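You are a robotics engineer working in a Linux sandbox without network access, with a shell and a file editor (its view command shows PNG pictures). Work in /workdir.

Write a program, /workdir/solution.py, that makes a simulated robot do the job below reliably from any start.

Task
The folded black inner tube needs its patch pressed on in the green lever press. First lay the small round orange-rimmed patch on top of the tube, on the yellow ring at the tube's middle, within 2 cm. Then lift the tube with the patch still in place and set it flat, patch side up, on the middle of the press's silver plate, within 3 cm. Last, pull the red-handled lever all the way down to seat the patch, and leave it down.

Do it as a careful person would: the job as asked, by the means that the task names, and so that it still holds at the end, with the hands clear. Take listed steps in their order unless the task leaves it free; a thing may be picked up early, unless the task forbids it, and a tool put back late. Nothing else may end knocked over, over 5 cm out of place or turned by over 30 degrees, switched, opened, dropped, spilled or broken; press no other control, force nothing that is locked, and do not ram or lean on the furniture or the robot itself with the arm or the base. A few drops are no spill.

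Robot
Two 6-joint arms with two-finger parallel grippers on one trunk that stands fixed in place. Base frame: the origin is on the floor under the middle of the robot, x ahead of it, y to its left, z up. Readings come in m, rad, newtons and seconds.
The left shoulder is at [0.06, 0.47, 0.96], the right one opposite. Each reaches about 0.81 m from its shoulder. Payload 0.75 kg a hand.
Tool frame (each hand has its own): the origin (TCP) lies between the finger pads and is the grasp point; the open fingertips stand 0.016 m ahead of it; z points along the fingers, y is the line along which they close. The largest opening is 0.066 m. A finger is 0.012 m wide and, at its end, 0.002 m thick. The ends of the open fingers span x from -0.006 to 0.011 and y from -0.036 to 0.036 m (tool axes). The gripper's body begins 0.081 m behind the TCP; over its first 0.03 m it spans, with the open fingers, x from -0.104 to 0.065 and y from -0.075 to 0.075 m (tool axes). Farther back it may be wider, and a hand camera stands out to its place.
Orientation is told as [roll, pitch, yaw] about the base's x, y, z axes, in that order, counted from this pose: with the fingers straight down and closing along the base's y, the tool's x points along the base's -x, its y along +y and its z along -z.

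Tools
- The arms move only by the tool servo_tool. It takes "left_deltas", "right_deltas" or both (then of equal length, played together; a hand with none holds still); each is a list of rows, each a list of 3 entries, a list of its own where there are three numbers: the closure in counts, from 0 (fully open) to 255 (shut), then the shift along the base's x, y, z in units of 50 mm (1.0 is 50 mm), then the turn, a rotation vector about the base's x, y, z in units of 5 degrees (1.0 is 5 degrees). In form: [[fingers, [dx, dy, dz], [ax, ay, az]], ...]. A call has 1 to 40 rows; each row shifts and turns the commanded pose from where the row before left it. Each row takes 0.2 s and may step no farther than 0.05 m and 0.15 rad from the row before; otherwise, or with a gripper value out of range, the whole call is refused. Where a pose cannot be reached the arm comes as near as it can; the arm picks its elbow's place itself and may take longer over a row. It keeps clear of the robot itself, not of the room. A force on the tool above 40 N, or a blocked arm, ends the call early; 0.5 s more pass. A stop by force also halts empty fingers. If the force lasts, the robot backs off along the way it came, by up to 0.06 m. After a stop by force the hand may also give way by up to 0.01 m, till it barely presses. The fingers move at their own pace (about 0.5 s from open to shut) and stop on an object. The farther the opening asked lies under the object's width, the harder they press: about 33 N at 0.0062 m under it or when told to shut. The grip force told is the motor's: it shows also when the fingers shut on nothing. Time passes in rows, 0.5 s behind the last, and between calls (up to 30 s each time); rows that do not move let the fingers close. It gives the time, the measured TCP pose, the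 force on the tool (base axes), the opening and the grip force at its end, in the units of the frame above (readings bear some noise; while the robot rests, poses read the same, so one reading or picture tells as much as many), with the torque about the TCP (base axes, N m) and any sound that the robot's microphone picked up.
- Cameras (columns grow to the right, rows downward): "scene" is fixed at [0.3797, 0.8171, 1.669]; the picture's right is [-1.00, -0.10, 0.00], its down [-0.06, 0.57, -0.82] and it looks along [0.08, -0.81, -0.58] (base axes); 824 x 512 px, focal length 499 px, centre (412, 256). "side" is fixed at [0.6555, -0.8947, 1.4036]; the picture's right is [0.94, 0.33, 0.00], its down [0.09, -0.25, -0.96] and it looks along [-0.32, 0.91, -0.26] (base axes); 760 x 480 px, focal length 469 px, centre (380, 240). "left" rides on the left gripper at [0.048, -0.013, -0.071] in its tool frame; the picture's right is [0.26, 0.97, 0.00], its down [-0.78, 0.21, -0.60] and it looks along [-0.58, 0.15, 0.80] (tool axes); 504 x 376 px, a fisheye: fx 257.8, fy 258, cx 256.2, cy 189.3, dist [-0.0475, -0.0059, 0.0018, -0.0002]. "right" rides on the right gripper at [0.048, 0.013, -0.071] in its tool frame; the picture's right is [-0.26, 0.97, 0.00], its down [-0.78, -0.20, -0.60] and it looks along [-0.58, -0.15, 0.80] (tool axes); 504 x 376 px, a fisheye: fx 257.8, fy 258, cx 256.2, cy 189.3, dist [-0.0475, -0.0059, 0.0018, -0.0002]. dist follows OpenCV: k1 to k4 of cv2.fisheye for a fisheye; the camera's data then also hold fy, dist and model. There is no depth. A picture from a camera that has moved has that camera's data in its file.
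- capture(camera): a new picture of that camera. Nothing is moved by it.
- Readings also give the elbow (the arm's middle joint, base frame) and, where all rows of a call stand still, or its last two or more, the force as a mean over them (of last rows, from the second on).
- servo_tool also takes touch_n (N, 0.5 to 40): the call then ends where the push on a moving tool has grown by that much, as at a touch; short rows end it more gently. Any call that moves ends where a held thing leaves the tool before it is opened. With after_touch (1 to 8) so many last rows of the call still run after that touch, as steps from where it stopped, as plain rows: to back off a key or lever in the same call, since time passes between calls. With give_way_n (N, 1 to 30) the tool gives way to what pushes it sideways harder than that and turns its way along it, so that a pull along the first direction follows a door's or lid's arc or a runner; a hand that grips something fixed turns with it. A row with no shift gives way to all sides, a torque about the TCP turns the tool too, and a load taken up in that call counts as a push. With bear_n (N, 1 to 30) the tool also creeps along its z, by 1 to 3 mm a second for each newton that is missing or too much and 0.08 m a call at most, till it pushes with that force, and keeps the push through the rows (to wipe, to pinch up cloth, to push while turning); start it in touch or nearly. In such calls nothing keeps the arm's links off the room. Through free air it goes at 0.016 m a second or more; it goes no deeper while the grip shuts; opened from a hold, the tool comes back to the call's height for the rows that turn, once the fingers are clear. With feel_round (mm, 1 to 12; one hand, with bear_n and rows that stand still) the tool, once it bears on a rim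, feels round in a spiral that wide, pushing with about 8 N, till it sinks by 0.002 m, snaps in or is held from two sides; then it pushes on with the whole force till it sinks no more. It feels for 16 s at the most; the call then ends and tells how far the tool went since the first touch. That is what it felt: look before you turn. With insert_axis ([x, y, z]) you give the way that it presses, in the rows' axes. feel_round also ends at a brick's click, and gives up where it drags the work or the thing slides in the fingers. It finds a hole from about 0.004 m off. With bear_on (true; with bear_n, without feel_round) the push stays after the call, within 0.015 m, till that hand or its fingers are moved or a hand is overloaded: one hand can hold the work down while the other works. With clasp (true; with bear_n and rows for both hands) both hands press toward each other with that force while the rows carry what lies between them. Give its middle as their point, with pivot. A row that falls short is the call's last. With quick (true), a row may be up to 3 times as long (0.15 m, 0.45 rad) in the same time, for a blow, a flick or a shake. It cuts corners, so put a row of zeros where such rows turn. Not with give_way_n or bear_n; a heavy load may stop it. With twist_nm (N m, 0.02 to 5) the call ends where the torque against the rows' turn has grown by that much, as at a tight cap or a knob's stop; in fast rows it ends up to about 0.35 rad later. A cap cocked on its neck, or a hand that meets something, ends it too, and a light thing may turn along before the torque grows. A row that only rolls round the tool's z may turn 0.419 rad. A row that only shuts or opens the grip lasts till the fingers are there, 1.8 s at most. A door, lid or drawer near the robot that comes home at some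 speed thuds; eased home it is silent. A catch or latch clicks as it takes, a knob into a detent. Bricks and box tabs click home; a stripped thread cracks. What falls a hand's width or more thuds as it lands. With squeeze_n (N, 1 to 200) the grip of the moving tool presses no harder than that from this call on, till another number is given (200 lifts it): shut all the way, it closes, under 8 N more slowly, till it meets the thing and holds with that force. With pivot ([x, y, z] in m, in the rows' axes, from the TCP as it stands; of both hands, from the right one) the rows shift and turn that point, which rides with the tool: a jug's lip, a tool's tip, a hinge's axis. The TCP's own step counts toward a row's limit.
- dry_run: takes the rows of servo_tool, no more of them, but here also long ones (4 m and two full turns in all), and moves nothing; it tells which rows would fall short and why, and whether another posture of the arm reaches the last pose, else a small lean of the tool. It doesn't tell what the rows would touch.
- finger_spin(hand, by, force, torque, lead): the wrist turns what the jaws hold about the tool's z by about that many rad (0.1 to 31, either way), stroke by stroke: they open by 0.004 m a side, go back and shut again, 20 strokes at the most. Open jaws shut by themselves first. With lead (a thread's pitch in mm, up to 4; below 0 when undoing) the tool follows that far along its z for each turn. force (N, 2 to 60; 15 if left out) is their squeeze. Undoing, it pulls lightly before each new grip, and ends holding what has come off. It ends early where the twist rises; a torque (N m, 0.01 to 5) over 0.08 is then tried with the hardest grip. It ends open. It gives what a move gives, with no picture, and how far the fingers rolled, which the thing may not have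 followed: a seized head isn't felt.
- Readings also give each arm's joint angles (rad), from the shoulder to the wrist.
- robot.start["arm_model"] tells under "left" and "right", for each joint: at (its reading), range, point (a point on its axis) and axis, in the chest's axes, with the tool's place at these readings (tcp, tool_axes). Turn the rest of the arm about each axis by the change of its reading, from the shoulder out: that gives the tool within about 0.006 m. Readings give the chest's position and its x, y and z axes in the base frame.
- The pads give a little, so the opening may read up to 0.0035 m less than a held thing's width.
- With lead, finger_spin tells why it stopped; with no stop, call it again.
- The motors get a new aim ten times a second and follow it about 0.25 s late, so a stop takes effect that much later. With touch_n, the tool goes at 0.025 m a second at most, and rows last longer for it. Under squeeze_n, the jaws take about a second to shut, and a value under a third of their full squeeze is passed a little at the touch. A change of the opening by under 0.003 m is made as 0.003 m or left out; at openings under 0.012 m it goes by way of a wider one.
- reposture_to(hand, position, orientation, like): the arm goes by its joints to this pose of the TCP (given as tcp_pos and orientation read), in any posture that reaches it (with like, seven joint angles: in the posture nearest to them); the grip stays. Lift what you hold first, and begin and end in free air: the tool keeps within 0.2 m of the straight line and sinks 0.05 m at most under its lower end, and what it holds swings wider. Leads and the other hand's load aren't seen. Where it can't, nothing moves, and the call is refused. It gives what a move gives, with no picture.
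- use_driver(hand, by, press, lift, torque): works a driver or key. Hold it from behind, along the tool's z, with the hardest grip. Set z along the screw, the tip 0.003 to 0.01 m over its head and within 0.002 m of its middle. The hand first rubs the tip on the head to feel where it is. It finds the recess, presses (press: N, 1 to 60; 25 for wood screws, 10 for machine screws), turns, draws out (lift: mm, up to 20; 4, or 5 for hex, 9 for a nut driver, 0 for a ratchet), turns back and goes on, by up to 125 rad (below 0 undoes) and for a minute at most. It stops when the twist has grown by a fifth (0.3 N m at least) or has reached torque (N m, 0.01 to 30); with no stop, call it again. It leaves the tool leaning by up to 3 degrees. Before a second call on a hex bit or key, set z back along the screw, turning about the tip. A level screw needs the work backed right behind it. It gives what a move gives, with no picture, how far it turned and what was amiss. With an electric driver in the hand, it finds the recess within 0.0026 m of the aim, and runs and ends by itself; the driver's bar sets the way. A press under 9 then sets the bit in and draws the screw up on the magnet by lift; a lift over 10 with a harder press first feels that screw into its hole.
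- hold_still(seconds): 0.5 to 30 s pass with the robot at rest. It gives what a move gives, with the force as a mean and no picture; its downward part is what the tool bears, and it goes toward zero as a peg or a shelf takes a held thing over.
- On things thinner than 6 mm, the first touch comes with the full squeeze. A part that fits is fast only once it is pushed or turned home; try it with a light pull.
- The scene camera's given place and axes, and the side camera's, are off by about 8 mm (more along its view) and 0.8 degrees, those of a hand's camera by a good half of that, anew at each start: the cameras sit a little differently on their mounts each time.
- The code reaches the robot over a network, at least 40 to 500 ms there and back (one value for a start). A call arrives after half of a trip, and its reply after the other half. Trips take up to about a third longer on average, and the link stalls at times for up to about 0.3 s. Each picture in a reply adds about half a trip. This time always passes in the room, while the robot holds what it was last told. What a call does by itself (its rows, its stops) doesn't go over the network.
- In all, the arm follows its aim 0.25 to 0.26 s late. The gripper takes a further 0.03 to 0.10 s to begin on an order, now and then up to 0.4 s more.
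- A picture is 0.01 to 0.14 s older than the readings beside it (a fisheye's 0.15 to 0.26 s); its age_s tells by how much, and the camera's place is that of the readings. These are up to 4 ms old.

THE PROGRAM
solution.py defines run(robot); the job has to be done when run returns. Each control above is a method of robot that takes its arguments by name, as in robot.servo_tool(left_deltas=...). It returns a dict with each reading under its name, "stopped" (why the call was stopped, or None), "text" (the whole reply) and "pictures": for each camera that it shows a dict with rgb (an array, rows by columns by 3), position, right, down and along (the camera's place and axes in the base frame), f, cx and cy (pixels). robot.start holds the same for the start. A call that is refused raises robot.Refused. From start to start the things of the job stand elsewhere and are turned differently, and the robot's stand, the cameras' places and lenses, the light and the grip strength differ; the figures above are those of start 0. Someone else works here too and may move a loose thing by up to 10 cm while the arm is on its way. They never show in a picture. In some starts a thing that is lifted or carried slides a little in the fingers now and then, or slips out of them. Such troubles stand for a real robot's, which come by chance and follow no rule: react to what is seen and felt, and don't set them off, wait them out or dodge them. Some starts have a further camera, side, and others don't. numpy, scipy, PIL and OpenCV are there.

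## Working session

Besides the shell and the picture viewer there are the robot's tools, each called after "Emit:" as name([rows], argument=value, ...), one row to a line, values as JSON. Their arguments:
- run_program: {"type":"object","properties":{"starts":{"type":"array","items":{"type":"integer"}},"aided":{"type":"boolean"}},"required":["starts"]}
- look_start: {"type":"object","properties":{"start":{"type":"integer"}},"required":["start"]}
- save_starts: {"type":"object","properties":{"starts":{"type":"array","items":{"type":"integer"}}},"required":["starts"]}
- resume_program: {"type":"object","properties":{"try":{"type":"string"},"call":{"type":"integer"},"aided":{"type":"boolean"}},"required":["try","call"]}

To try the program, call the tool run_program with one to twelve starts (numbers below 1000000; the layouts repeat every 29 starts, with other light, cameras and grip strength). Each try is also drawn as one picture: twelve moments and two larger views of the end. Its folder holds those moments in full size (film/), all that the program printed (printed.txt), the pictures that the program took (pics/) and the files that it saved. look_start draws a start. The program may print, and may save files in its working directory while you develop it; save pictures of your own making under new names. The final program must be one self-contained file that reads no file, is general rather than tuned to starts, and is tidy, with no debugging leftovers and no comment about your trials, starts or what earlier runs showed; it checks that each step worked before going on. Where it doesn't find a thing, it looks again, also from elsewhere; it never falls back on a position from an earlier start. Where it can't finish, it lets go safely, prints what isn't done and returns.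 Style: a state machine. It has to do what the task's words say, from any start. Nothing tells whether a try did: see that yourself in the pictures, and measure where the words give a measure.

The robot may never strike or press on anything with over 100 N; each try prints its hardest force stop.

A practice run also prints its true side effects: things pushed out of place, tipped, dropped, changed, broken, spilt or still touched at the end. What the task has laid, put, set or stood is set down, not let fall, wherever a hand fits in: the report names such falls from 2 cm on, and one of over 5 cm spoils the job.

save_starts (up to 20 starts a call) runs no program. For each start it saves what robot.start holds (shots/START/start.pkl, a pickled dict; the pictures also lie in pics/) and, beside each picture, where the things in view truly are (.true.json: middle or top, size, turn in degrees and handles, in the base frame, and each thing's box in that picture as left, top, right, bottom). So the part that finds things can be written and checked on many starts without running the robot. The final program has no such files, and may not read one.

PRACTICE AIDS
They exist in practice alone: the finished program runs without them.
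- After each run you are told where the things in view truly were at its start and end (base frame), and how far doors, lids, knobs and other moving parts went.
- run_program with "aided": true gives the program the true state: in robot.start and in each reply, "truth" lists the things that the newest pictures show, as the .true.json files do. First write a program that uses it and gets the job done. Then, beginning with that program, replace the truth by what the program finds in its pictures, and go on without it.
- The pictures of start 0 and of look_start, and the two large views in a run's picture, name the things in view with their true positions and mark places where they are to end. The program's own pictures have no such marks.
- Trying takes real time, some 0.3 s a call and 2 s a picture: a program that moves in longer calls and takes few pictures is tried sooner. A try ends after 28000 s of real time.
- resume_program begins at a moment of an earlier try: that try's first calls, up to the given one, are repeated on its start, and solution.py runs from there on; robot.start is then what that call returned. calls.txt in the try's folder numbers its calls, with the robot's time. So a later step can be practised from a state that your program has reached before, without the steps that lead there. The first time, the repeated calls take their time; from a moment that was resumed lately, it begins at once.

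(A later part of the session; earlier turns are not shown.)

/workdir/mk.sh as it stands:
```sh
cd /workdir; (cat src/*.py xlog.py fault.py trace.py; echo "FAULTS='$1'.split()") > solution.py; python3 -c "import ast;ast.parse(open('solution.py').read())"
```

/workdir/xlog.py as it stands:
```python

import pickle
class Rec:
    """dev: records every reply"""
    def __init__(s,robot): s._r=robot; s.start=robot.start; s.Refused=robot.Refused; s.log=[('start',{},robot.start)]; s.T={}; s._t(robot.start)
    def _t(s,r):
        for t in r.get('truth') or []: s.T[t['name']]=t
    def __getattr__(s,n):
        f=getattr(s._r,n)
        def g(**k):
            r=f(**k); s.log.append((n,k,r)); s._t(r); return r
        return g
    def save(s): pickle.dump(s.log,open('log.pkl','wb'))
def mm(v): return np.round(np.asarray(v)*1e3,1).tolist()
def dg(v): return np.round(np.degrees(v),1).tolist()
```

```bash
cd /workdir && cat >> fault.py <<'E'
    if 'bright' in F:
        k=rg.uniform(1.2,1.4); brief.append('%.2f'%k); _t=job.robot._t
        def t(r):
            for nm,p in (r.get('pictures') or {}).items():
                if nm in('left','right'): p['rgb']=np.clip(np.asarray(p['rgb'],np.float32)*k,0,255).astype(np.uint8)
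            _t(r)
        job.robot._t=t
E
sed -n 60,100p trace.py; cat src/40_arm.py; sh mk.sh ""
```

```text
    Arm.follow=follow
    _l=TubeWatch.level_hold
    def level_hold(self,view,tool):
        r=_l(self,view,tool); h=tool@job.hold; t=rec.T.get(N['tube']); pl=rec.T.get(N['press'])
        x='held-goal %s z %.3f tilt %.1f w %.1f'%(mm(h.pos-job.destination()),h.pos[2]-TUBE_THICK,np.degrees(h.tilt),job.arm.opening*1e3)
        if t and pl: x+=' err %s true %s %s'%(mm(job.world.press.pose.local(h.pos)[:2]-np.array(t['centre'])[:2]+pl['top'][:2]),t['foot_top_z'][0],t['tilt'])
        if r is None: brief.append('SAG')
        say('   watch','SAG' if r is None else 'swing %.1f'%np.degrees((self.hold.inverse()@r).yaw),x); return r
    TubeWatch.level_hold=level_hold
    def creep():
        out=[]
        for s in (0,6,12):
            if s: rec.hold_still(seconds=s)
            rec.capture(camera='scene'); T=rec.T; c=T['vulcaniser plate']['top']
            out.append(' '.join('%d,%d'%tuple(round((T[n]['centre'][i]-c[i])*1e3) for i in (0,1)) for n in ('tube patch','folded inner tube')))
        print('CREEP',' | '.join(out))
    _g=Job.pull_lever
    def pull_lever(self):
        T=rec.T
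        if T: c=T['vulcaniser plate']['top']; brief.append('[%s]'%' '.join('%d,%d'%tuple(round((T[n]['centre'][i]-c[i])*1e3) for i in (0,1)) for n in ('tube patch','folded inner tube')))
        return _g(self)
    Job.pull_lever=pull_lever
    try:
        job.run()
        if rec.T: creep()
    finally:
        w=job.world; print(' '.join(b for b in brief if b not in 'survey inspect lift carry set_down grip_lever pull_lever check_lever finish'.split()))
        if not w.missing(): print('t %.0f believed misses'%tnow(),mm(flat(w.patch.pose.pos-w.goal(w.patch))),mm(flat(w.tube.pose.pos-w.goal(w.tube))),'mounts',[a.mount is not None for a in job.arms])
        OUT.close(); pickle.dump(MISS,open('miss.pkl','wb')); rec.save(); pickle.dump(rec.notes,open('notes.pkl','wb'))
# ---------------------------------------------------------------- the arms

FINGERS_DOWN = np.diag([-1.0, 1.0, -1.0])
JOINT_SLACK = np.array([0.005, 0.039, 0, 0.016, 0, 0, 0])    # rad that a command turns back before its joint follows

# An arm's offsets from its readings: seven joints, its stand's x and y, and a shift and a turn of the hand.
OFFSET_SPREAD = np.r_[np.full(7, 0.04), 0.02, 0.02, np.full(3, 0.003), np.full(3, 0.01)]
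OFFSET_DRIFT = np.r_[np.full(7, 0.01), 0.0, 0.0, np.full(3, 0.008), np.full(3, 0.02)]     # over a metre's travel
SIGHT_FLOOR = np.r_[np.full(3, 0.0005), np.full(3, 0.003)]
MOST_MISFIT = 25.0           # of a sighting, in squared standard deviations


class Stopped(Exception):
    """The robot ended a move early."""


def grip_rotation(azimuth, tilt):
    """Fingers that close level, pointing toward `azimuth` and `tilt` away from straight down."""
    return turn(azimuth * UP) @ turn([0.0, -tilt, 0.0]) @ FINGERS_DOWN


def azimuth_of(tool):
    """The way a hand faces, square to the line along which it closes."""
    return bearing(np.cross(tool.rot[:, 1], UP))


def tool_at(tip, rot):
    return Pose(tip - rot @ TIP, rot)


def between(path, stride, swing):
    """Poses along straight lines through a path, at most `stride` and `swing` apart, without the first."""
    poses = []
    for a, b in zip(path, path[1:]):
        length, angle = np.linalg.norm(a.step_to(b).reshape(2, 3), axis=1)
        count = int(np.ceil(max(length / stride, angle / swing, 1)))
        poses += [a.toward(b, i / count) for i in range(1, count + 1)]
    return poses


class Arm:
    """One arm with its hand camera. `pose` is the tool's pose as read, put right by the arm's offsets, which a
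    Kalman filter learns from what the camera sees. All moves are steps from that pose, since the soft joints
    never quite reach their command."""

    def __init__(self, robot, side):
        self.robot, self.side = robot, side
        self.grip, self.slack, self.mount = 0, JOINT_SLACK / 2, None
        self.offsets, self.doubt = np.zeros(len(OFFSET_SPREAD)), np.diag(OFFSET_SPREAD ** 2)
        start = robot.start
        self.model = {key: np.array(start["arm_model"][side][key]) for key in ("at", "range", "point", "axis", "tcp")}
        shoulder, elbow, wrist = self.model["point"][[1, 3, 5]]
        self.stand = shoulder + start["chest position"]
        self.span = np.linalg.norm(elbow - shoulder) + np.linalg.norm(wrist - elbow)
        self.hand_length = np.linalg.norm(self.model["tcp"] - wrist)
        self.read(start)
        self.home = self.pose
        self.home_posture = {"position": start[side + "_tcp_pos"], "orientation": start[side + "_orientation"],
                             "like": start[side + "_joint angles"]}
        if side in start["pictures"]:
            self.calibrate(start["pictures"][side])

    def read(self, reply):
        rot = Rotation.from_euler("xyz", reply[self.side + "_orientation"]).as_matrix() @ FINGERS_DOWN
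        self.reading = Pose(np.array(reply[self.side + "_tcp_pos"]), rot)
        self.joints = np.array(reply[self.side + "_joint angles"])
        self.opening = reply[self.side + "_gripper_width"]
        self.force = np.array(reply[self.side + "_force"])
        self.stopped = reply["stopped"]
        self.correct()

    def correct(self):
        self.pose = self.reading.moved(self.effects(self.joints) @ self.offsets)
        self.shoulder = self.stand + [*self.offsets[7:9], 0.0]

    def effects(self, joints):
        """How each offset shifts and turns the tool at these joint angles, a column for each."""
        link, axes = Pose.level([0, 0, 0]), []
        for point, axis, angle in zip(self.model["point"], self.model["axis"], joints - self.model["at"]):
            point, axis = link.at(point), link.rot @ axis
            axes.append((point, axis))
            link = link.swung(point, turn(angle * axis))
        tcp = link.at(self.model["tcp"])
        jacobian = np.array([np.r_[np.cross(axis, tcp - point), axis] for point, axis in axes]).T
        return np.c_[jacobian, np.eye(6)[:, :2], np.kron(np.eye(2), link.rot)]

    def wrist(self, pose):
        return pose.pos - self.hand_length * pose.normal

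    def stretch(self, pose):
        """The share of its full span that the arm needs for a tool pose."""
        return np.linalg.norm(self.wrist(pose) - self.shoulder) / self.span

    def elbow(self, pose):
        reach = self.wrist(pose) - self.shoulder
        angle = np.arcsin(unit(reach)[2]) + np.arccos(min(self.stretch(pose), 1.0))
        return self.shoulder + self.span / 2 * (np.cos(angle) * heading(bearing(reach)) + np.sin(angle) * UP)

    def joints_along(self, poses):
        """The joint angles at each of some tool poses that lead on from the present one in short steps."""
        joints, free = self.joints, np.ptp(self.model["range"], axis=1) > 0.1
        for a, b in zip([self.pose, *poses], poses):
            jacobian = self.effects(joints)[:, :7] * free
            joints = joints + jacobian.T @ np.linalg.solve(jacobian @ jacobian.T + 0.0003 * np.eye(6), a.step_to(b))
            yield joints

    def play(self, poses, **options):
        """Command one tool pose a row and then rest for a row; False if the robot stopped it."""
        aims = [pose.moved(-self.effects(joints) @ self.offsets)
                for pose, joints in zip(poses, self.joints_along(poses))]
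        aims = [self.reading, *between([self.reading, *aims], 0.048, 0.14)]
        steps = np.array([a.step_to(b) for a, b in zip(aims, aims[1:] + aims[-1:])])
        self.doubt += np.diag(OFFSET_DRIFT ** 2) * np.linalg.norm(steps * np.repeat([1.0, 0.2], 3), axis=1).sum()
        rows = [[self.grip, (step[:3] / 0.05).tolist(), (np.degrees(step[3:]) / 5).tolist()] for step in steps]
        for first in range(0, len(rows), 40):
            self.read(self.robot.servo_tool(**{self.side + "_deltas": rows[first:first + 40]}, **options))
            if self.stopped:
                self.slack = JOINT_SLACK / 2
                return False
        return True

    def follow(self, path, speed):
        """Pass through tool poses at `speed` (m/s), taking up a joint's slack wherever it reverses."""
        poses = between([self.pose, *path], 0.2 * speed, min(1.5 * speed, 0.1))
        aims, slack, start, mark = [], self.slack, self.joints, self.joints
        for pose, joints in zip(poses, self.joints_along(poses)):
            turning = np.abs(joints - mark) > 0.006
            slack, mark = np.where(turning, JOINT_SLACK * (joints > mark), slack), np.where(turning, joints, mark)
            aims.append(pose.moved(self.effects(joints)[:, :7] @ (slack - self.slack)))
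        if not self.play(aims):
            raise Stopped(self.stopped)
        if self.wound_up() and np.linalg.norm(path[-1].pos - self.pose.pos) > 0.03:
            raise Stopped("the wrist is at its end")
        stuck = np.abs(self.joints - start) < 0.005
        self.slack = np.clip(slack + stuck * (joints - self.joints), 0, JOINT_SLACK)

    def go(self, *path, speed=0.11, within=None):
        """Follow a path; with `within`, make up what the soft joints leave to the last pose."""
        self.follow(path, speed)
        for _ in range(2):
            if within is not None and np.linalg.norm(path[-1].pos - self.pose.pos) > within:
                self.follow(path[-1:], speed)

    def wound_up(self):
        return abs(self.joints[4]) > self.model["range"][4, 1] - 0.1

    def unwind(self):
        """Go home by the joints, which frees a wrist that has rolled to its end."""
        self.read(self.robot.reposture_to(hand=self.side, **self.home_posture))
        self.doubt += np.diag(OFFSET_DRIFT ** 2)
        self.slack = JOINT_SLACK / 2

    def set_opening(self, opening, **options):
        self.grip = int(round(255 * (1 - opening / FULL_OPENING)))
        self.play([], **options)

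    def calibrate(self, picture):
        """Set the camera's true place on the hand from where it sees the fingertips."""
        view = View(picture)
        seen = fingertip_offset(view, self.reading, self.opening)
        if seen is not None:
            self.mount = view.camera.inverse() @ self.reading @ seen.inverse() @ view.camera

    def look(self):
        picture = self.robot.capture(camera=self.side)["pictures"][self.side]
        if self.mount is None and self.opening > 0.045:
            self.calibrate(picture)
        view = View(picture, self.mount)
        view.camera = self.pose @ self.reading.inverse() @ view.camera
        for hull in finger_hulls(self.opening):
            view.hide(self.pose.at(hull), 4 if self.mount else 20)
        return view

    def align(self, view, fit, true, known):
        """Learn from a fit in this hand's view, given the `known` ones among the six values of the thing's `true`
        pose. Puts the view right and returns the thing's pose in it, or None if no likely offsets explain it."""
        effects = self.effects(self.joints)
        effects[:3] += np.cross(effects[3:].T, fit.pose.pos - self.pose.pos).T
        effects, miss = effects[known], fit.pose.step_to(true)[known]
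        noise = (fit.doubt + np.diag(SIGHT_FLOOR ** 2))[np.ix_(known, known)]
        trust = np.linalg.inv(effects @ self.doubt @ effects.T + noise)
        if miss @ trust @ miss > MOST_MISFIT:
            return None
        gain, before = self.doubt @ effects.T @ trust, self.pose
        self.offsets += gain @ miss
        self.doubt -= gain @ effects @ self.doubt
        self.correct()
        correction = self.pose @ before.inverse()
        view.camera = correction @ view.camera
        return correction @ fit.pose
```

Emit:
run_program(starts=[951298], aided=true)

```text
start 951298: the program ran to its end; ended at 202 s after 125 calls; force stops 1, the hardest at 40 N; side effects: none; picture: runs/043_start951298/film.png
truly, at the start (base frame, m): tube patch middle [0.621, -0.071, 0.881], turned 157.0 degrees; folded inner tube middle [0.586, 0.079, 0.897], turned 90.0 degrees; vulcaniser plate top [0.59, 0.3, 0.9], turned -90.0 degrees; tube vulcaniser clamp lever middle [0.659, 0.3, 1.116], turned to 0.0 degrees (shut 0.0, open 40.0); tube vulcaniser switch middle [0.436, 0.42, 0.83], turned to 0.0 degrees (shut 0.0, open 90.0)
truly, at the end (base frame, m): tube patch middle [0.577, 0.308, 0.909], turned -143.0 degrees; folded inner tube middle [0.573, 0.305, 0.917], turned 147.0 degrees; vulcaniser plate top [0.59, 0.3, 0.9], turned -90.0 degrees; tube vulcaniser clamp lever middle [0.63, 0.3, 1.009], turned to 38.1 degrees (shut 0.0, open 40.0); tube vulcaniser switch middle [0.436, 0.42, 0.83], turned to 0.0 degrees (shut 0.0, open 90.0)
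truly, parts that move: tube vulcaniser clamp lever turns from 0 (shut) to 40 (open) degrees: 0 at the start, 0 to 38.2 on the way, 38.1 at the end; tube vulcaniser switch turns from 0 (shut) to 90 (open) degrees: 0 at the start, 0 to 0 on the way, 0 at the end
Done: the patch is on the tube, the tube is on the plate and the lever is down.
CREEP -13,8 -17,5 | -13,8 -17,5 | -13,8 -17,5
pick(patch r 44 R) withdraw(58) pick(patch r 50 R) withdraw(43) pick(patch l 38) withdraw(42) pick(tube l 50) withdraw(6) [-13,8 -17,4] release_lever(38) H38.5
t 201 believed misses 5.8 4.5 mounts [True, True]
```

```bash
cd /workdir && sh mk.sh "bright"
```

```text
(no output)
```

Emit:
run_program(starts=[5001,5003,5006,5008,5011,5013,5016,5018,5021,5023,5026,5028], aided=true)

```text
start 5001: the program ran to its end; ended at 205 s after 114 calls; force stops 1, the hardest at 40 N; side effects: none; picture: runs/044_start5001/film.png
truly, at the start (base frame, m): tube patch middle [0.589, -0.068, 0.881], turned -149.0 degrees; folded inner tube middle [0.486, 0.061, 0.897], turned 90.0 degrees; vulcaniser plate top [0.59, 0.3, 0.9], turned -90.0 degrees; tube vulcaniser clamp lever middle [0.659, 0.3, 1.116], turned to 0.0 degrees (shut 0.0, open 40.0); tube vulcaniser switch middle [0.436, 0.42, 0.83], turned to 0.0 degrees (shut 0.0, open 90.0)
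truly, at the end (base frame, m): tube patch middle [0.569, 0.307, 0.909], turned -92.0 degrees; folded inner tube middle [0.569, 0.305, 0.917], turned 140.0 degrees; vulcaniser plate top [0.59, 0.3, 0.9], turned -90.0 degrees; tube vulcaniser clamp lever middle [0.63, 0.3, 1.008], turned to 38.2 degrees (shut 0.0, open 40.0); tube vulcaniser switch middle [0.436, 0.42, 0.83], turned to 0.0 degrees (shut 0.0, open 90.0)
truly, parts that move: tube vulcaniser clamp lever turns from 0 (shut) to 40 (open) degrees: 0 at the start, 0 to 38.3 on the way, 38.2 at the end; tube vulcaniser switch turns from 0 (shut) to 90 (open) degrees: 0 at the start, 0 to 0 on the way, 0 at the end
Done: the patch is on the tube, the tube is on the plate and the lever is down.
CREEP -21,7 -21,5 | -21,7 -21,5 | -21,7 -21,5
FAULT:bright 1.35 pick(patch r 44) withdraw(42) pick(tube l 50) withdraw(6) pick(tube l 50) withdraw(6) [-20,7 -20,5] release_lever(38) H37.3
t 204 believed misses 2.4 7.1 mounts [True, True]

start 5003: the program ran to its end; ended at 187 s after 111 calls; force stops 1, the hardest at 40 N; side effects: none; picture: runs/044_start5003/film.png
truly, at the start (base frame, m): tube patch middle [0.628, -0.148, 0.881], turned -90.0 degrees; folded inner tube middle [0.492, -0.029, 0.897], turned 90.0 degrees; vulcaniser plate top [0.54, 0.2, 0.9], turned -90.0 degrees; tube vulcaniser clamp lever middle [0.609, 0.2, 1.116], turned to 0.0 degrees (shut 0.0, open 40.0); tube vulcaniser switch middle [0.386, 0.32, 0.83], turned to 0.0 degrees (shut 0.0, open 90.0)
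truly, at the end (base frame, m): tube patch middle [0.53, 0.206, 0.909], turned -26.0 degrees; folded inner tube middle [0.528, 0.202, 0.917], turned 136.0 degrees; vulcaniser plate top [0.54, 0.2, 0.9], turned -90.0 degrees; tube vulcaniser clamp lever middle [0.58, 0.2, 1.009], turned to 38.2 degrees (shut 0.0, open 40.0); tube vulcaniser switch middle [0.386, 0.32, 0.83], turned to 0.0 degrees (shut 0.0, open 90.0)
truly, parts that move: tube vulcaniser clamp lever turns from 0 (shut) to 40 (open) degrees: 0 at the start, 0 to 38.2 on the way, 38.2 at the end; tube vulcaniser switch turns from 0 (shut) to 90 (open) degrees: 0 at the start, 0 to 0 on the way, 0 at the end
Done: the patch is on the tube, the tube is on the plate and the lever is down.
CREEP -10,6 -12,2 | -10,6 -12,2 | -10,6 -12,2
FAULT:bright 1.39 pick(patch r 30) withdraw(58) pick(patch r 44) withdraw(42) pick(tube l 50) withdraw(6) [-11,6 -13,2] release_lever(38) H39.2
t 187 believed misses 3.4 2.9 mounts [True, True]

start 5006: the program ran to its end; ended at 167 s after 112 calls; force stops 1, the hardest at 40 N; side effects: none; picture: runs/044_start5006/film.png
truly, at the start (base frame, m): tube patch middle [0.617, -0.097, 0.881], turned -171.0 degrees; folded inner tube middle [0.599, 0.109, 0.897], turned 90.0 degrees; vulcaniser plate top [0.64, 0.3, 0.9], turned -90.0 degrees; tube vulcaniser clamp lever middle [0.709, 0.3, 1.116], turned to 0.0 degrees (shut 0.0, open 40.0); tube vulcaniser switch middle [0.486, 0.42, 0.83], turned to 0.0 degrees (shut 0.0, open 90.0)
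truly, at the end (base frame, m): tube patch middle [0.623, 0.295, 0.909], turned -113.0 degrees; folded inner tube middle [0.626, 0.294, 0.917], turned 145.0 degrees; vulcaniser plate top [0.64, 0.3, 0.9], turned -90.0 degrees; tube vulcaniser clamp lever middle [0.68, 0.3, 1.009], turned to 38.2 degrees (shut 0.0, open 40.0); tube vulcaniser switch middle [0.486, 0.42, 0.83], turned to 0.0 degrees (shut 0.0, open 90.0)
truly, parts that move: tube vulcaniser clamp lever turns from 0 (shut) to 40 (open) degrees: 0 at the start, 0 to 38.2 on the way, 38.2 at the end; tube vulcaniser switch turns from 0 (shut) to 90 (open) degrees: 0 at the start, 0 to 0 on the way, 0 at the end
Done: the patch is on the tube, the tube is on the plate and the lever is down.
CREEP -17,-5 -14,-6 | -17,-5 -14,-6 | -17,-5 -14,-6
FAULT:bright 1.36 pick(patch r 38 R) withdraw(42) pick(patch l 44) withdraw(42) pick(tube l 50) withdraw(6) [-17,-5 -14,-6] release_lever(38) H37.3
t 167 believed misses 3.0 6.1 mounts [True, True]

start 5008: the program ran to its end; ended at 164 s after 99 calls; force stops 1, the hardest at 40 N; side effects: none; picture: runs/044_start5008/film.png
truly, at the start (base frame, m): tube patch middle [0.452, -0.17, 0.881], turned -2.0 degrees; folded inner tube middle [0.561, -0.091, 0.897], turned 90.0 degrees; vulcaniser plate top [0.54, 0.2, 0.9], turned -90.0 degrees; tube vulcaniser clamp lever middle [0.609, 0.2, 1.116], turned to 0.0 degrees (shut 0.0, open 40.0); tube vulcaniser switch middle [0.386, 0.32, 0.83], turned to 0.0 degrees (shut 0.0, open 90.0)
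truly, at the end (base frame, m): tube patch middle [0.533, 0.201, 0.909], turned 36.0 degrees; folded inner tube middle [0.528, 0.201, 0.917], turned 134.0 degrees; vulcaniser plate top [0.54, 0.2, 0.9], turned -90.0 degrees; tube vulcaniser clamp lever middle [0.58, 0.2, 1.009], turned to 38.1 degrees (shut 0.0, open 40.0); tube vulcaniser switch middle [0.386, 0.32, 0.83], turned to 0.0 degrees (shut 0.0, open 90.0)
truly, parts that move: tube vulcaniser clamp lever turns from 0 (shut) to 40 (open) degrees: 0 at the start, 0 to 38.2 on the way, 38.1 at the end; tube vulcaniser switch turns from 0 (shut) to 90 (open) degrees: 0 at the start, 0 to 0 on the way, 0 at the end
Done: the patch is on the tube, the tube is on the plate and the lever is down.
CREEP -7,1 -12,1 | -7,1 -12,1 | -7,1 -12,1
FAULT:bright 1.26 pick(patch r 30) withdraw(58) pick(patch r 30) withdraw(42) pick(tube l 50) withdraw(6) [-6,1 -11,1] release_lever(39) H39.0
t 164 believed misses 4.5 3.0 mounts [True, True]

start 5011: the program ran to its end; ended at 228 s after 116 calls; force stops 1, the hardest at 40 N; side effects: none; picture: runs/044_start5011/film.png
truly, at the start (base frame, m): tube patch middle [0.358, -0.155, 0.881], turned 80.0 degrees; folded inner tube middle [0.549, -0.029, 0.897], turned 90.0 degrees; vulcaniser plate top [0.44, 0.2, 0.9], turned -90.0 degrees; tube vulcaniser clamp lever middle [0.509, 0.2, 1.116], turned to 0.0 degrees (shut 0.0, open 40.0); tube vulcaniser switch middle [0.286, 0.32, 0.83], turned to 0.0 degrees (shut 0.0, open 90.0)
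truly, at the end (base frame, m): tube patch middle [0.43, 0.209, 0.909], turned -163.0 degrees; folded inner tube middle [0.43, 0.206, 0.917], turned 142.0 degrees; vulcaniser plate top [0.44, 0.2, 0.9], turned -90.0 degrees; tube vulcaniser clamp lever middle [0.48, 0.2, 1.009], turned to 38.1 degrees (shut 0.0, open 40.0); tube vulcaniser switch middle [0.286, 0.32, 0.83], turned to 0.0 degrees (shut 0.0, open 90.0)
truly, parts that move: tube vulcaniser clamp lever turns from 0 (shut) to 40 (open) degrees: 0 at the start, 0 to 38.2 on the way, 38.1 at the end; tube vulcaniser switch turns from 0 (shut) to 90 (open) degrees: 0 at the start, 0 to 0 on the way, 0 at the end
Done: the patch is on the tube, the tube is on the plate and the lever is down.
CREEP -10,9 -10,6 | -10,9 -10,6 | -10,9 -10,6
FAULT:bright 1.21 pick(patch r 38) STOP recover withdraw(32) pick(patch r 38) withdraw(42) pick(tube l 50) withdraw(6) [-10,9 -10,6] release_lever(38) H37.5
t 228 believed misses 3.3 7.2 mounts [True, True]

start 5013: the program ran to its end; ended at 174 s after 103 calls; force stops 1, the hardest at 40 N; side effects: none; picture: runs/044_start5013/film.png
truly, at the start (base frame, m): tube patch middle [0.519, -0.124, 0.881], turned 133.0 degrees; folded inner tube middle [0.605, -0.022, 0.897], turned 90.0 degrees; vulcaniser plate top [0.59, 0.25, 0.9], turned -90.0 degrees; tube vulcaniser clamp lever middle [0.659, 0.25, 1.116], turned to 0.0 degrees (shut 0.0, open 40.0); tube vulcaniser switch middle [0.436, 0.37, 0.83], turned to 0.0 degrees (shut 0.0, open 90.0)
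truly, at the end (base frame, m): tube patch middle [0.573, 0.251, 0.909], turned -164.0 degrees; folded inner tube middle [0.569, 0.25, 0.917], turned 137.0 degrees; vulcaniser plate top [0.59, 0.25, 0.9], turned -90.0 degrees; tube vulcaniser clamp lever middle [0.63, 0.25, 1.009], turned to 38.2 degrees (shut 0.0, open 40.0); tube vulcaniser switch middle [0.436, 0.37, 0.83], turned to 0.0 degrees (shut 0.0, open 90.0)
truly, parts that move: tube vulcaniser clamp lever turns from 0 (shut) to 40 (open) degrees: 0 at the start, 0 to 38.2 on the way, 38.2 at the end; tube vulcaniser switch turns from 0 (shut) to 90 (open) degrees: 0 at the start, 0 to 0 on the way, 0 at the end
Done: the patch is on the tube, the tube is on the plate and the lever is down.
CREEP -17,1 -21,0 | -17,1 -21,0 | -17,1 -21,0
FAULT:bright 1.25 pick(patch r 44) abandon_grasp put_down withdraw(58) pick(patch r 44) withdraw(42) pick(tube l 50) withdraw(7) [-17,1 -21,-1] release_lever(38) H38.8
t 174 believed misses 4.4 5.7 mounts [True, True]

start 5016: the program ran to its end; ended at 187 s after 113 calls; force stops 1, the hardest at 40 N; side effects: none; picture: runs/044_start5016/film.png
truly, at the start (base frame, m): tube patch middle [0.597, -0.125, 0.881], turned 37.0 degrees; folded inner tube middle [0.616, 0.028, 0.897], turned 90.0 degrees; vulcaniser plate top [0.64, 0.25, 0.9], turned -90.0 degrees; tube vulcaniser clamp lever middle [0.709, 0.25, 1.116], turned to 0.0 degrees (shut 0.0, open 40.0); tube vulcaniser switch middle [0.486, 0.37, 0.83], turned to 0.0 degrees (shut 0.0, open 90.0)
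truly, at the end (base frame, m): tube patch middle [0.625, 0.258, 0.909], turned 80.0 degrees; folded inner tube middle [0.623, 0.256, 0.917], turned 149.0 degrees; vulcaniser plate top [0.64, 0.25, 0.9], turned -90.0 degrees; tube vulcaniser clamp lever middle [0.68, 0.25, 1.009], turned to 38.2 degrees (shut 0.0, open 40.0); tube vulcaniser switch middle [0.486, 0.37, 0.83], turned to 0.0 degrees (shut 0.0, open 90.0)
truly, parts that move: tube vulcaniser clamp lever turns from 0 (shut) to 40 (open) degrees: 0 at the start, 0 to 38.2 on the way, 38.2 at the end; tube vulcaniser switch turns from 0 (shut) to 90 (open) degrees: 0 at the start, 0 to 0 on the way, 0 at the end
Done: the patch is on the tube, the tube is on the plate and the lever is down.
CREEP -15,8 -17,6 | -15,8 -17,6 | -15,8 -17,6
FAULT:bright 1.30 pick(patch r 38 R) withdraw(42) pick(patch l 50) withdraw(42) pick(tube l 50) withdraw(6) [-15,8 -17,6] release_lever(38) H39.0
t 187 believed misses 1.8 6.7 mounts [True, True]

start 5018: the program ran to its end; ended at 182 s after 92 calls; force stops 1, the hardest at 40 N; side effects: none; picture: runs/044_start5018/film.png
truly, at the start (base frame, m): tube patch middle [0.597, -0.115, 0.881], turned -39.0 degrees; folded inner tube middle [0.568, 0.036, 0.897], turned 90.0 degrees; vulcaniser plate top [0.59, 0.25, 0.9], turned -90.0 degrees; tube vulcaniser clamp lever middle [0.659, 0.25, 1.116], turned to 0.0 degrees (shut 0.0, open 40.0); tube vulcaniser switch middle [0.436, 0.37, 0.83], turned to 0.0 degrees (shut 0.0, open 90.0)
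truly, at the end (base frame, m): tube patch middle [0.569, 0.251, 0.909], turned 15.0 degrees; folded inner tube middle [0.573, 0.249, 0.917], turned 148.0 degrees; vulcaniser plate top [0.59, 0.25, 0.9], turned -90.0 degrees; tube vulcaniser clamp lever middle [0.63, 0.25, 1.008], turned to 38.2 degrees (shut 0.0, open 40.0); tube vulcaniser switch middle [0.436, 0.37, 0.83], turned to 0.0 degrees (shut 0.0, open 90.0)
truly, parts that move: tube vulcaniser clamp lever turns from 0 (shut) to 40 (open) degrees: 0 at the start, 0 to 38.3 on the way, 38.2 at the end; tube vulcaniser switch turns from 0 (shut) to 90 (open) degrees: 0 at the start, 0 to 0 on the way, 0 at the end
Done: the patch is on the tube, the tube is on the plate and the lever is down.
CREEP -21,1 -17,-1 | -21,1 -17,-1 | -21,1 -17,-1
FAULT:bright 1.30 pick(patch r 50) withdraw(43) pick(tube l 50) withdraw(6) [-21,1 -17,-1] release_lever(39) H36.7
t 181 believed misses 4.8 2.6 mounts [True, True]

start 5021: the program ran to its end; ended at 145 s after 89 calls; force stops 1, the hardest at 40 N; side effects: none; picture: runs/044_start5021/film.png
truly, at the start (base frame, m): tube patch middle [0.602, -0.054, 0.881], turned 173.0 degrees; folded inner tube middle [0.485, -0.008, 0.897], turned 90.0 degrees; vulcaniser plate top [0.54, 0.2, 0.9], turned -90.0 degrees; tube vulcaniser clamp lever middle [0.609, 0.2, 1.116], turned to 0.0 degrees (shut 0.0, open 40.0); tube vulcaniser switch middle [0.386, 0.32, 0.83], turned to 0.0 degrees (shut 0.0, open 90.0)
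truly, at the end (base frame, m): tube patch middle [0.52, 0.199, 0.909], turned -118.0 degrees; folded inner tube middle [0.52, 0.2, 0.917], turned 149.0 degrees; vulcaniser plate top [0.54, 0.2, 0.9], turned -90.0 degrees; tube vulcaniser clamp lever middle [0.58, 0.2, 1.008], turned to 38.2 degrees (shut 0.0, open 40.0); tube vulcaniser switch middle [0.386, 0.32, 0.83], turned to 0.0 degrees (shut 0.0, open 90.0)
truly, parts that move: tube vulcaniser clamp lever turns from 0 (shut) to 40 (open) degrees: 0 at the start, 0 to 38.3 on the way, 38.2 at the end; tube vulcaniser switch turns from 0 (shut) to 90 (open) degrees: 0 at the start, 0 to 0 on the way, 0 at the end
Done: the patch is on the tube, the tube is on the plate and the lever is down.
CREEP -20,-1 -20,0 | -20,-1 -20,0 | -20,-1 -20,0
FAULT:bright 1.22 pick(patch r 38) withdraw(42) pick(tube l 50) withdraw(6) [-20,-1 -20,0] release_lever(38) H38.5
t 144 believed misses 0.9 4.8 mounts [True, True]

start 5023: the program ran to its end; ended at 144 s after 90 calls; force stops 1, the hardest at 40 N; side effects: none; picture: runs/044_start5023/film.png
truly, at the start (base frame, m): tube patch middle [0.531, -0.137, 0.881], turned 1.0 degrees; folded inner tube middle [0.505, 0.02, 0.897], turned 90.0 degrees; vulcaniser plate top [0.59, 0.25, 0.9], turned -90.0 degrees; tube vulcaniser clamp lever middle [0.659, 0.25, 1.116], turned to 0.0 degrees (shut 0.0, open 40.0); tube vulcaniser switch middle [0.436, 0.37, 0.83], turned to 0.0 degrees (shut 0.0, open 90.0)
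truly, at the end (base frame, m): tube patch middle [0.569, 0.257, 0.909], turned 49.0 degrees; folded inner tube middle [0.575, 0.253, 0.917], turned 137.0 degrees; vulcaniser plate top [0.59, 0.25, 0.9], turned -90.0 degrees; tube vulcaniser clamp lever middle [0.63, 0.25, 1.008], turned to 38.2 degrees (shut 0.0, open 40.0); tube vulcaniser switch middle [0.436, 0.37, 0.83], turned to 0.0 degrees (shut 0.0, open 90.0)
truly, parts that move: tube vulcaniser clamp lever turns from 0 (shut) to 40 (open) degrees: 0 at the start, 0 to 38.3 on the way, 38.2 at the end; tube vulcaniser switch turns from 0 (shut) to 90 (open) degrees: 0 at the start, 0 to 0 on the way, 0 at the end
Done: the patch is on the tube, the tube is on the plate and the lever is down.
CREEP -20,7 -15,3 | -20,7 -15,3 | -21,7 -15,3
FAULT:bright 1.26 pick(patch r 38) withdraw(42) pick(tube l 50) withdraw(6) [-20,7 -15,3] release_lever(38) H38.8
t 143 believed misses 5.1 3.8 mounts [True, True]

start 5026: the program ran to its end; ended at 153 s after 92 calls; force stops 1, the hardest at 40 N; side effects: none; picture: runs/044_start5026/film.png
truly, at the start (base frame, m): tube patch middle [0.631, -0.141, 0.881], turned 52.0 degrees; folded inner tube middle [0.587, 0.037, 0.897], turned 90.0 degrees; vulcaniser plate top [0.64, 0.25, 0.9], turned -90.0 degrees; tube vulcaniser clamp lever middle [0.709, 0.25, 1.116], turned to 0.0 degrees (shut 0.0, open 40.0); tube vulcaniser switch middle [0.486, 0.37, 0.83], turned to 0.0 degrees (shut 0.0, open 90.0)
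truly, at the end (base frame, m): tube patch middle [0.62, 0.261, 0.909], turned 121.0 degrees; folded inner tube middle [0.627, 0.259, 0.917], turned 149.0 degrees; vulcaniser plate top [0.64, 0.25, 0.9], turned -90.0 degrees; tube vulcaniser clamp lever middle [0.68, 0.25, 1.009], turned to 38.2 degrees (shut 0.0, open 40.0)
truly, parts that move: tube vulcaniser clamp lever turns from 0 (shut) to 40 (open) degrees: 0 at the start, 0 to 38.3 on the way, 38.2 at the end; tube vulcaniser switch turns from 0 (shut) to 90 (open) degrees: 0 at the start, 0 to 0 on the way, 0 at the end
Done: the patch is on the tube, the tube is on the plate and the lever is down.
CREEP -20,11 -13,9 | -20,11 -13,9 | -20,11 -13,9
FAULT:bright 1.33 pick(patch r 50) withdraw(42) pick(tube l 50) withdraw(6) [-20,11 -13,9] release_lever(38) H38.7
t 153 believed misses 7.1 9.6 mounts [True, True]

start 5028: the program ran to its end; ended at 178 s after 120 calls; force stops 1, the hardest at 40 N; side effects: none; picture: runs/044_start5028/film.png
truly, at the start (base frame, m): tube patch middle [0.621, -0.071, 0.881], turned 157.0 degrees; folded inner tube middle [0.586, 0.079, 0.897], turned 90.0 degrees; vulcaniser plate top [0.59, 0.3, 0.9], turned -90.0 degrees; tube vulcaniser clamp lever middle [0.659, 0.3, 1.116], turned to 0.0 degrees (shut 0.0, open 40.0); tube vulcaniser switch middle [0.436, 0.42, 0.83], turned to 0.0 degrees (shut 0.0, open 90.0)
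truly, at the end (base frame, m): tube patch middle [0.579, 0.307, 0.909], turned -112.0 degrees; folded inner tube middle [0.575, 0.303, 0.917], turned 146.0 degrees; vulcaniser plate top [0.59, 0.3, 0.9], turned -90.0 degrees; tube vulcaniser clamp lever middle [0.63, 0.3, 1.009], turned to 38.1 degrees (shut 0.0, open 40.0); tube vulcaniser switch middle [0.436, 0.42, 0.83], turned to 0.0 degrees (shut 0.0, open 90.0)
truly, parts that move: tube vulcaniser clamp lever turns from 0 (shut) to 40 (open) degrees: 0 at the start, 0 to 38.2 on the way, 38.1 at the end; tube vulcaniser switch turns from 0 (shut) to 90 (open) degrees: 0 at the start, 0 to 0 on the way, 0 at the end
Done: the patch is on the tube, the tube is on the plate and the lever is down.
CREEP -11,7 -15,3 | -11,7 -15,3 | -11,7 -15,3
FAULT:bright 1.20 pick(patch r 44 R) withdraw(42) pick(patch l 38) withdraw(42) pick(tube l 50) SAG SAG withdraw(6) [-11,7 -15,3] release_lever(39) H38.0
t 178 believed misses 5.2 2.7 mounts [True, True]
```

```bash
cd /workdir && sed -n 1,60p runs/044_start5011/trace.txt | cut -c1-170; echo; grep -n -B3 -A3 SAG runs/044_start5028/trace.txt | cut -c1-170; echo; grep -B14 -A3 ABANDON runs/044_start5013/trace.txt | cut -c1-170
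```

```text
  0   0.0 SURVEY 
  1   0.0    saw tube err [2.5, -1.2]
  1   0.0    saw patch err [2.9, -2.3]
  1   0.0 INSPECT 
  3   9.2    saw press  cam [-3.0, 38.0, 6.0]
  3   9.2    saw tube err [6.4, -0.1] cam [-1.0, 1.0, -1.0]
  3   9.2    no patch 
  5  14.3    no press 
  5  14.3    saw tube err [11.4, 5.3] cam [-0.0, 0.0, -0.0]
  5  14.3    saw patch err [6.9, -0.3] cam [-2.0, -0.0, -6.0]
  5  14.3 PICK patch right tilt 38 az 15 cost 0.06 
  8  20.4    saw patch err [9.5, -5.4] cam [-0.0, 0.0, -0.0] tip [-24.4, 7.9, 40.0] roll -1.1
 10  22.7    saw patch err [11.3, -4.8] cam [0.0, -0.0, 0.0] tip [-13.3, -3.2, 21.6] roll -0.2
 12  24.8    saw patch err [11.6, -4.0] cam [-0.0, -0.0, -0.0] tip [-3.9, 1.4, 8.9] roll 0.3
 14  27.0    saw patch err [12.3, -3.9] cam [-0.0, -0.0, 0.0] tip [0.7, 2.6, 0.4] roll 0.5
 14  27.0 LIFT 
 17  32.5    saw tube err [-6.5, -74.5] cam [0.0, 0.0, 0.0] ASKEW 9.8 held-goal [-174.1, -50.5, 3.6] tilt 0.9 w 43.0 z 0.905 true 0.905 1
 17  32.5 CARRY patch right tilt 38 az 15 cost 0.06 
 18  36.4   STOPPED stopped in row 7 (right hand): the held thing left the tool; the commanded pose is now the
 18  36.4 RECOVER 
 18  36.4 WITHDRAW w 32.4
 21  40.5 INSPECT 
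 23  43.3    saw press  cam [-1.0, 0.0, -0.0]
 23  43.3    saw tube err [2.8, 3.3] cam [-1.0, -1.0, -0.0]
 23  43.3    saw patch err [4.0, -0.4] cam [1.0, 1.0, -3.0] tip [-55.8, -3.1, 106.6] roll 1.5
 23  43.3 PICK patch right tilt 38 az 18 cost 0.05 
 26  49.2    saw patch err [8.0, -4.2] cam [0.0, -0.0, 2.0] tip [-23.8, 3.4, 41.5] roll -1.7
 28  51.5    saw patch err [9.9, -3.5] cam [-0.0, -0.0, 0.0] tip [-9.5, -2.3, 23.6] roll 0.1
 30  53.6    saw patch err [10.0, -3.5] cam [-0.0, -0.0, 0.0] tip [-5.3, 1.4, 8.9] roll 0.2
 32  55.8    saw patch err [10.8, -3.3] cam [-0.0, -0.0, 0.0] tip [-2.4, 1.7, 0.3] roll 0.3
 32  55.8 LIFT 
 35  62.1    saw tube err [2.9, -4.1] cam [0.0, 0.0, -0.0] held-goal [-215.6, -123.5, 17.8] tilt 1.1 w 42.0 z 0.906 true 0.905 1
 35  62.1 CARRY patch right tilt 38 az 18 cost 0.05 
 37  66.2    saw tube err [16.7, 2.9] cam [-0.0, 0.0, 0.0] held-goal [-172.8, -100.3, 8.6] tilt 1.1 w 42.0 z 0.897 true 0.894 2
 39  70.2    saw tube err [11.7, 1.8] cam [0.0, -0.0, -2.0] held-goal [-104.3, -57.8, 14.4] tilt 0.7 w 42.0 z 0.902 true 0.901 1
 41  73.8    no tube  held-goal [-57.3, -33.0, 14.6] tilt 0.1 w 42.0 z 0.903 true 0.9 1
 43  77.5    saw tube err [7.3, 1.7] cam [-0.0, -0.0, -2.0] held-goal [-4.8, -5.3, 15.2] tilt 0.3 w 42.0 z 0.903 true 0.902 1
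 43  77.5 SET_DOWN 
 45  80.1    saw tube err [6.5, 1.4] cam [-0.0, 0.0, 0.0] held-goal [1.8, 0.2, 8.5] tilt 0.3 w 42.0 z 0.896 true 0.895 1
 47  82.5    saw tube err [7.7, 1.8] cam [0.0, 0.0, 0.0] held-goal [-0.2, -0.1, 0.5] tilt 0.4 w 42.0 z 0.889 true 0.888 0
 47  82.5 WITHDRAW w 42.0
 50  88.1 INSPECT 
 52  90.5    saw press  cam [0.0, 2.0, -0.0]
 52  90.5    saw tube err [4.9, 3.4] cam [-1.0, -1.0, 1.0]
 52  90.5    saw patch err [4.4, 3.0] cam [0.0, 1.0, -1.0]
 53  98.0 INSPECT 
 55 101.3    saw press  cam [4.0, 30.0, 4.0]
 55 101.3    saw tube err [0.5, 5.7] cam [-0.0, 0.0, -0.0]
 55 101.3    no patch 
 57 106.7    saw press  cam [1.0, 4.0, -2.0]
 57 106.7    saw tube err [4.9, 0.6] cam [-1.0, 0.0, 1.0]
 57 106.7    saw patch err [4.3, -0.5] cam [0.0, -0.0, 0.0]
 57 106.7 PICK tube left tilt 50 az -11 cost 0.47 
 60 113.6    saw tube err [2.7, 1.6] cam [-0.0, -0.0, -0.0] tip [-26.0, -1.8, 39.0] roll 0.0
 62 116.2    saw tube err [2.7, 2.0] cam [0.0, -0.0, -0.0] tip [-17.0, -0.6, 19.2] roll -0.1
 64 118.5    saw tube err [2.9, 2.0] cam [0.0, -0.0, -0.0] tip [-9.6, -0.2, 8.3] roll 0.1
 66 120.9    saw tube err [2.5, 2.2] cam [-0.0, -0.0, 0.0] tip [-4.4, 0.9, 0.3] roll -0.0
 66 120.9 LIFT 
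 71 127.5    watch swing 0.8 held-goal [120.6, -229.8, 15.8] z 0.916 tilt 0.4 w 6.5 err [0.8, 1.0] true 0.913 1
 71 127.5 CARRY tube left tilt 50 az -11 cost 0.47 

60- 76 100.9    watch swing 2.2 held-goal [12.4, -222.2, 18.8] z 0.919 tilt 0.2 w 6.2 err [-3.1, -0.2] true 0.915 1
61- 76 100.9 CARRY tube left tilt 50 az -15 cost 0.29 
62- 78 104.0    watch swing 2.7 held-goal [-18.8, -166.1, 24.1] z 0.924 tilt 1.4 w 6.2 err [-3.2, -2.1] true 0.92 3
63: 80 106.5    watch SAG held-goal [-20.9, -107.3, 20.2] z 0.920 tilt 0.5 w 5.9 err [-11.2, -10.3] true 0.916 2
64: 82 108.2    watch SAG held-goal [-25.0, -52.7, 19.5] z 0.920 tilt 0.6 w 5.9 err [-9.2, -13.7] true 0.916 2
65- 84 110.0    watch swing 12.1 held-goal [-0.7, -0.9, 15.2] z 0.915 tilt 0.4 w 5.9 err [-6.7, -16.9] true 0.912 2
66- 84 110.0 SET_DOWN 
67- 86 111.9    watch swing 11.6 held-goal [0.9, 2.8, 10.5] z 0.911 tilt 0.5 w 5.9 err [0.9, -1.2] true 0.907 2

  0   0.0 SURVEY 
  1   0.0    saw tube err [1.9, 9.3]
  1   0.0    saw patch err [2.9, 12.7]
  1   0.0 INSPECT 
  3   7.6    saw press  cam [11.0, -6.0, -3.0]
  3   7.6    saw tube err [12.3, 12.1] cam [-3.0, -4.0, 5.0]
  3   7.6    no patch 
  5  11.5    no press 
  5  11.5    saw tube err [-4.1, 10.9] cam [1.0, -3.0, 6.0]
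  5  11.5    saw patch err [3.1, 14.6] cam [0.0, -0.0, 1.0]
  5  11.5 PICK patch right tilt 44 az 50 cost 0.10 
  8  15.8    no patch 
  8  15.8 ABANDON_GRASP 
  8  15.8 PUT_DOWN 
  8  15.8 WITHDRAW w 58.1
 11  19.7 INSPECT 
```

```bash
cd /workdir && cp -r src src_v8 && cat src/*.py > solution.py && cp solution.py final_v3.py && awk 'length>120' solution.py; diff final_v2.py final_v3.py; python3 -m pyflakes solution.py 2>&1 | head; grep -n -i -E "truth|pickle|open\(|debug|trial|imwrite" solution.py
```

```text
9c9
< from functools import cached_property
---
> from functools import cached_property, partial
200a201
>             "cream": (np.minimum(r, g) - b) / 40,
406,407c407,408
< def patch_model(eye):
<     rim = with_wall(circle("rim", PATCH_RADIUS, PATCH_RIM_TOP, "orange", "high"), eye, 0.0006)
---
> def patch_model(eye, colour):
>     rim = with_wall(circle("rim", PATCH_RADIUS, PATCH_RIM_TOP, colour, "high"), eye, 0.0006)
504,507c505,508
< def find_patch(view, guess, reach):
<     """The fit of the patch's underside near `guess`, or None."""
<     best, best_score = None, 0.0
<     for place in ring_places(view, "orange", guess, reach, PATCH_CORE, PATCH_RADIUS, 3):
---
> def fit_patch(view, guess, reach, colour, least, off_plane):
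>     """The best fit with a rim of this colour that scores at least so much and lies so near the plane of `guess`."""
>     model, best, best_score = partial(patch_model, colour=colour), None, least
>     for place in ring_places(view, colour, guess, reach, PATCH_CORE, PATCH_RADIUS, 3):
509c510
<         fit = fit_pose(view, start, patch_model, slack_for(view)[:5] + [1e-4], reaches_for(view, start, 0.006))
---
>         fit = fit_pose(view, start, model, slack_for(view)[:5] + [1e-4], reaches_for(view, start, 0.006))
511,512c512,513
<         if (min(fit.share("rim"), fit.share("core")) > 0.6 and score > max(best_score, 0.9)
<                 and abs(guess.local(fit.pose.pos)[2]) < 0.06):
---
>         if (min(fit.share("rim"), fit.share("core")) > 0.6 and score > best_score
>                 and abs(guess.local(fit.pose.pos)[2]) < off_plane):
514a516,524
> 
> 
> def find_patch(view, guess, reach):
>     """The fit of the patch's underside near `guess`, or None.
>     Glare bleaches its rim to cream. Then only its size, seen whole and from near by, tells it from the ring."""
>     fit = fit_patch(view, guess, reach, "orange", 0.9, 0.06)
>     if fit is None and view.fisheye:
>         return fit_patch(view, guess, reach, "cream", 1.45, 0.022)
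>     return fit
python3.13: No module named pyflakes
```

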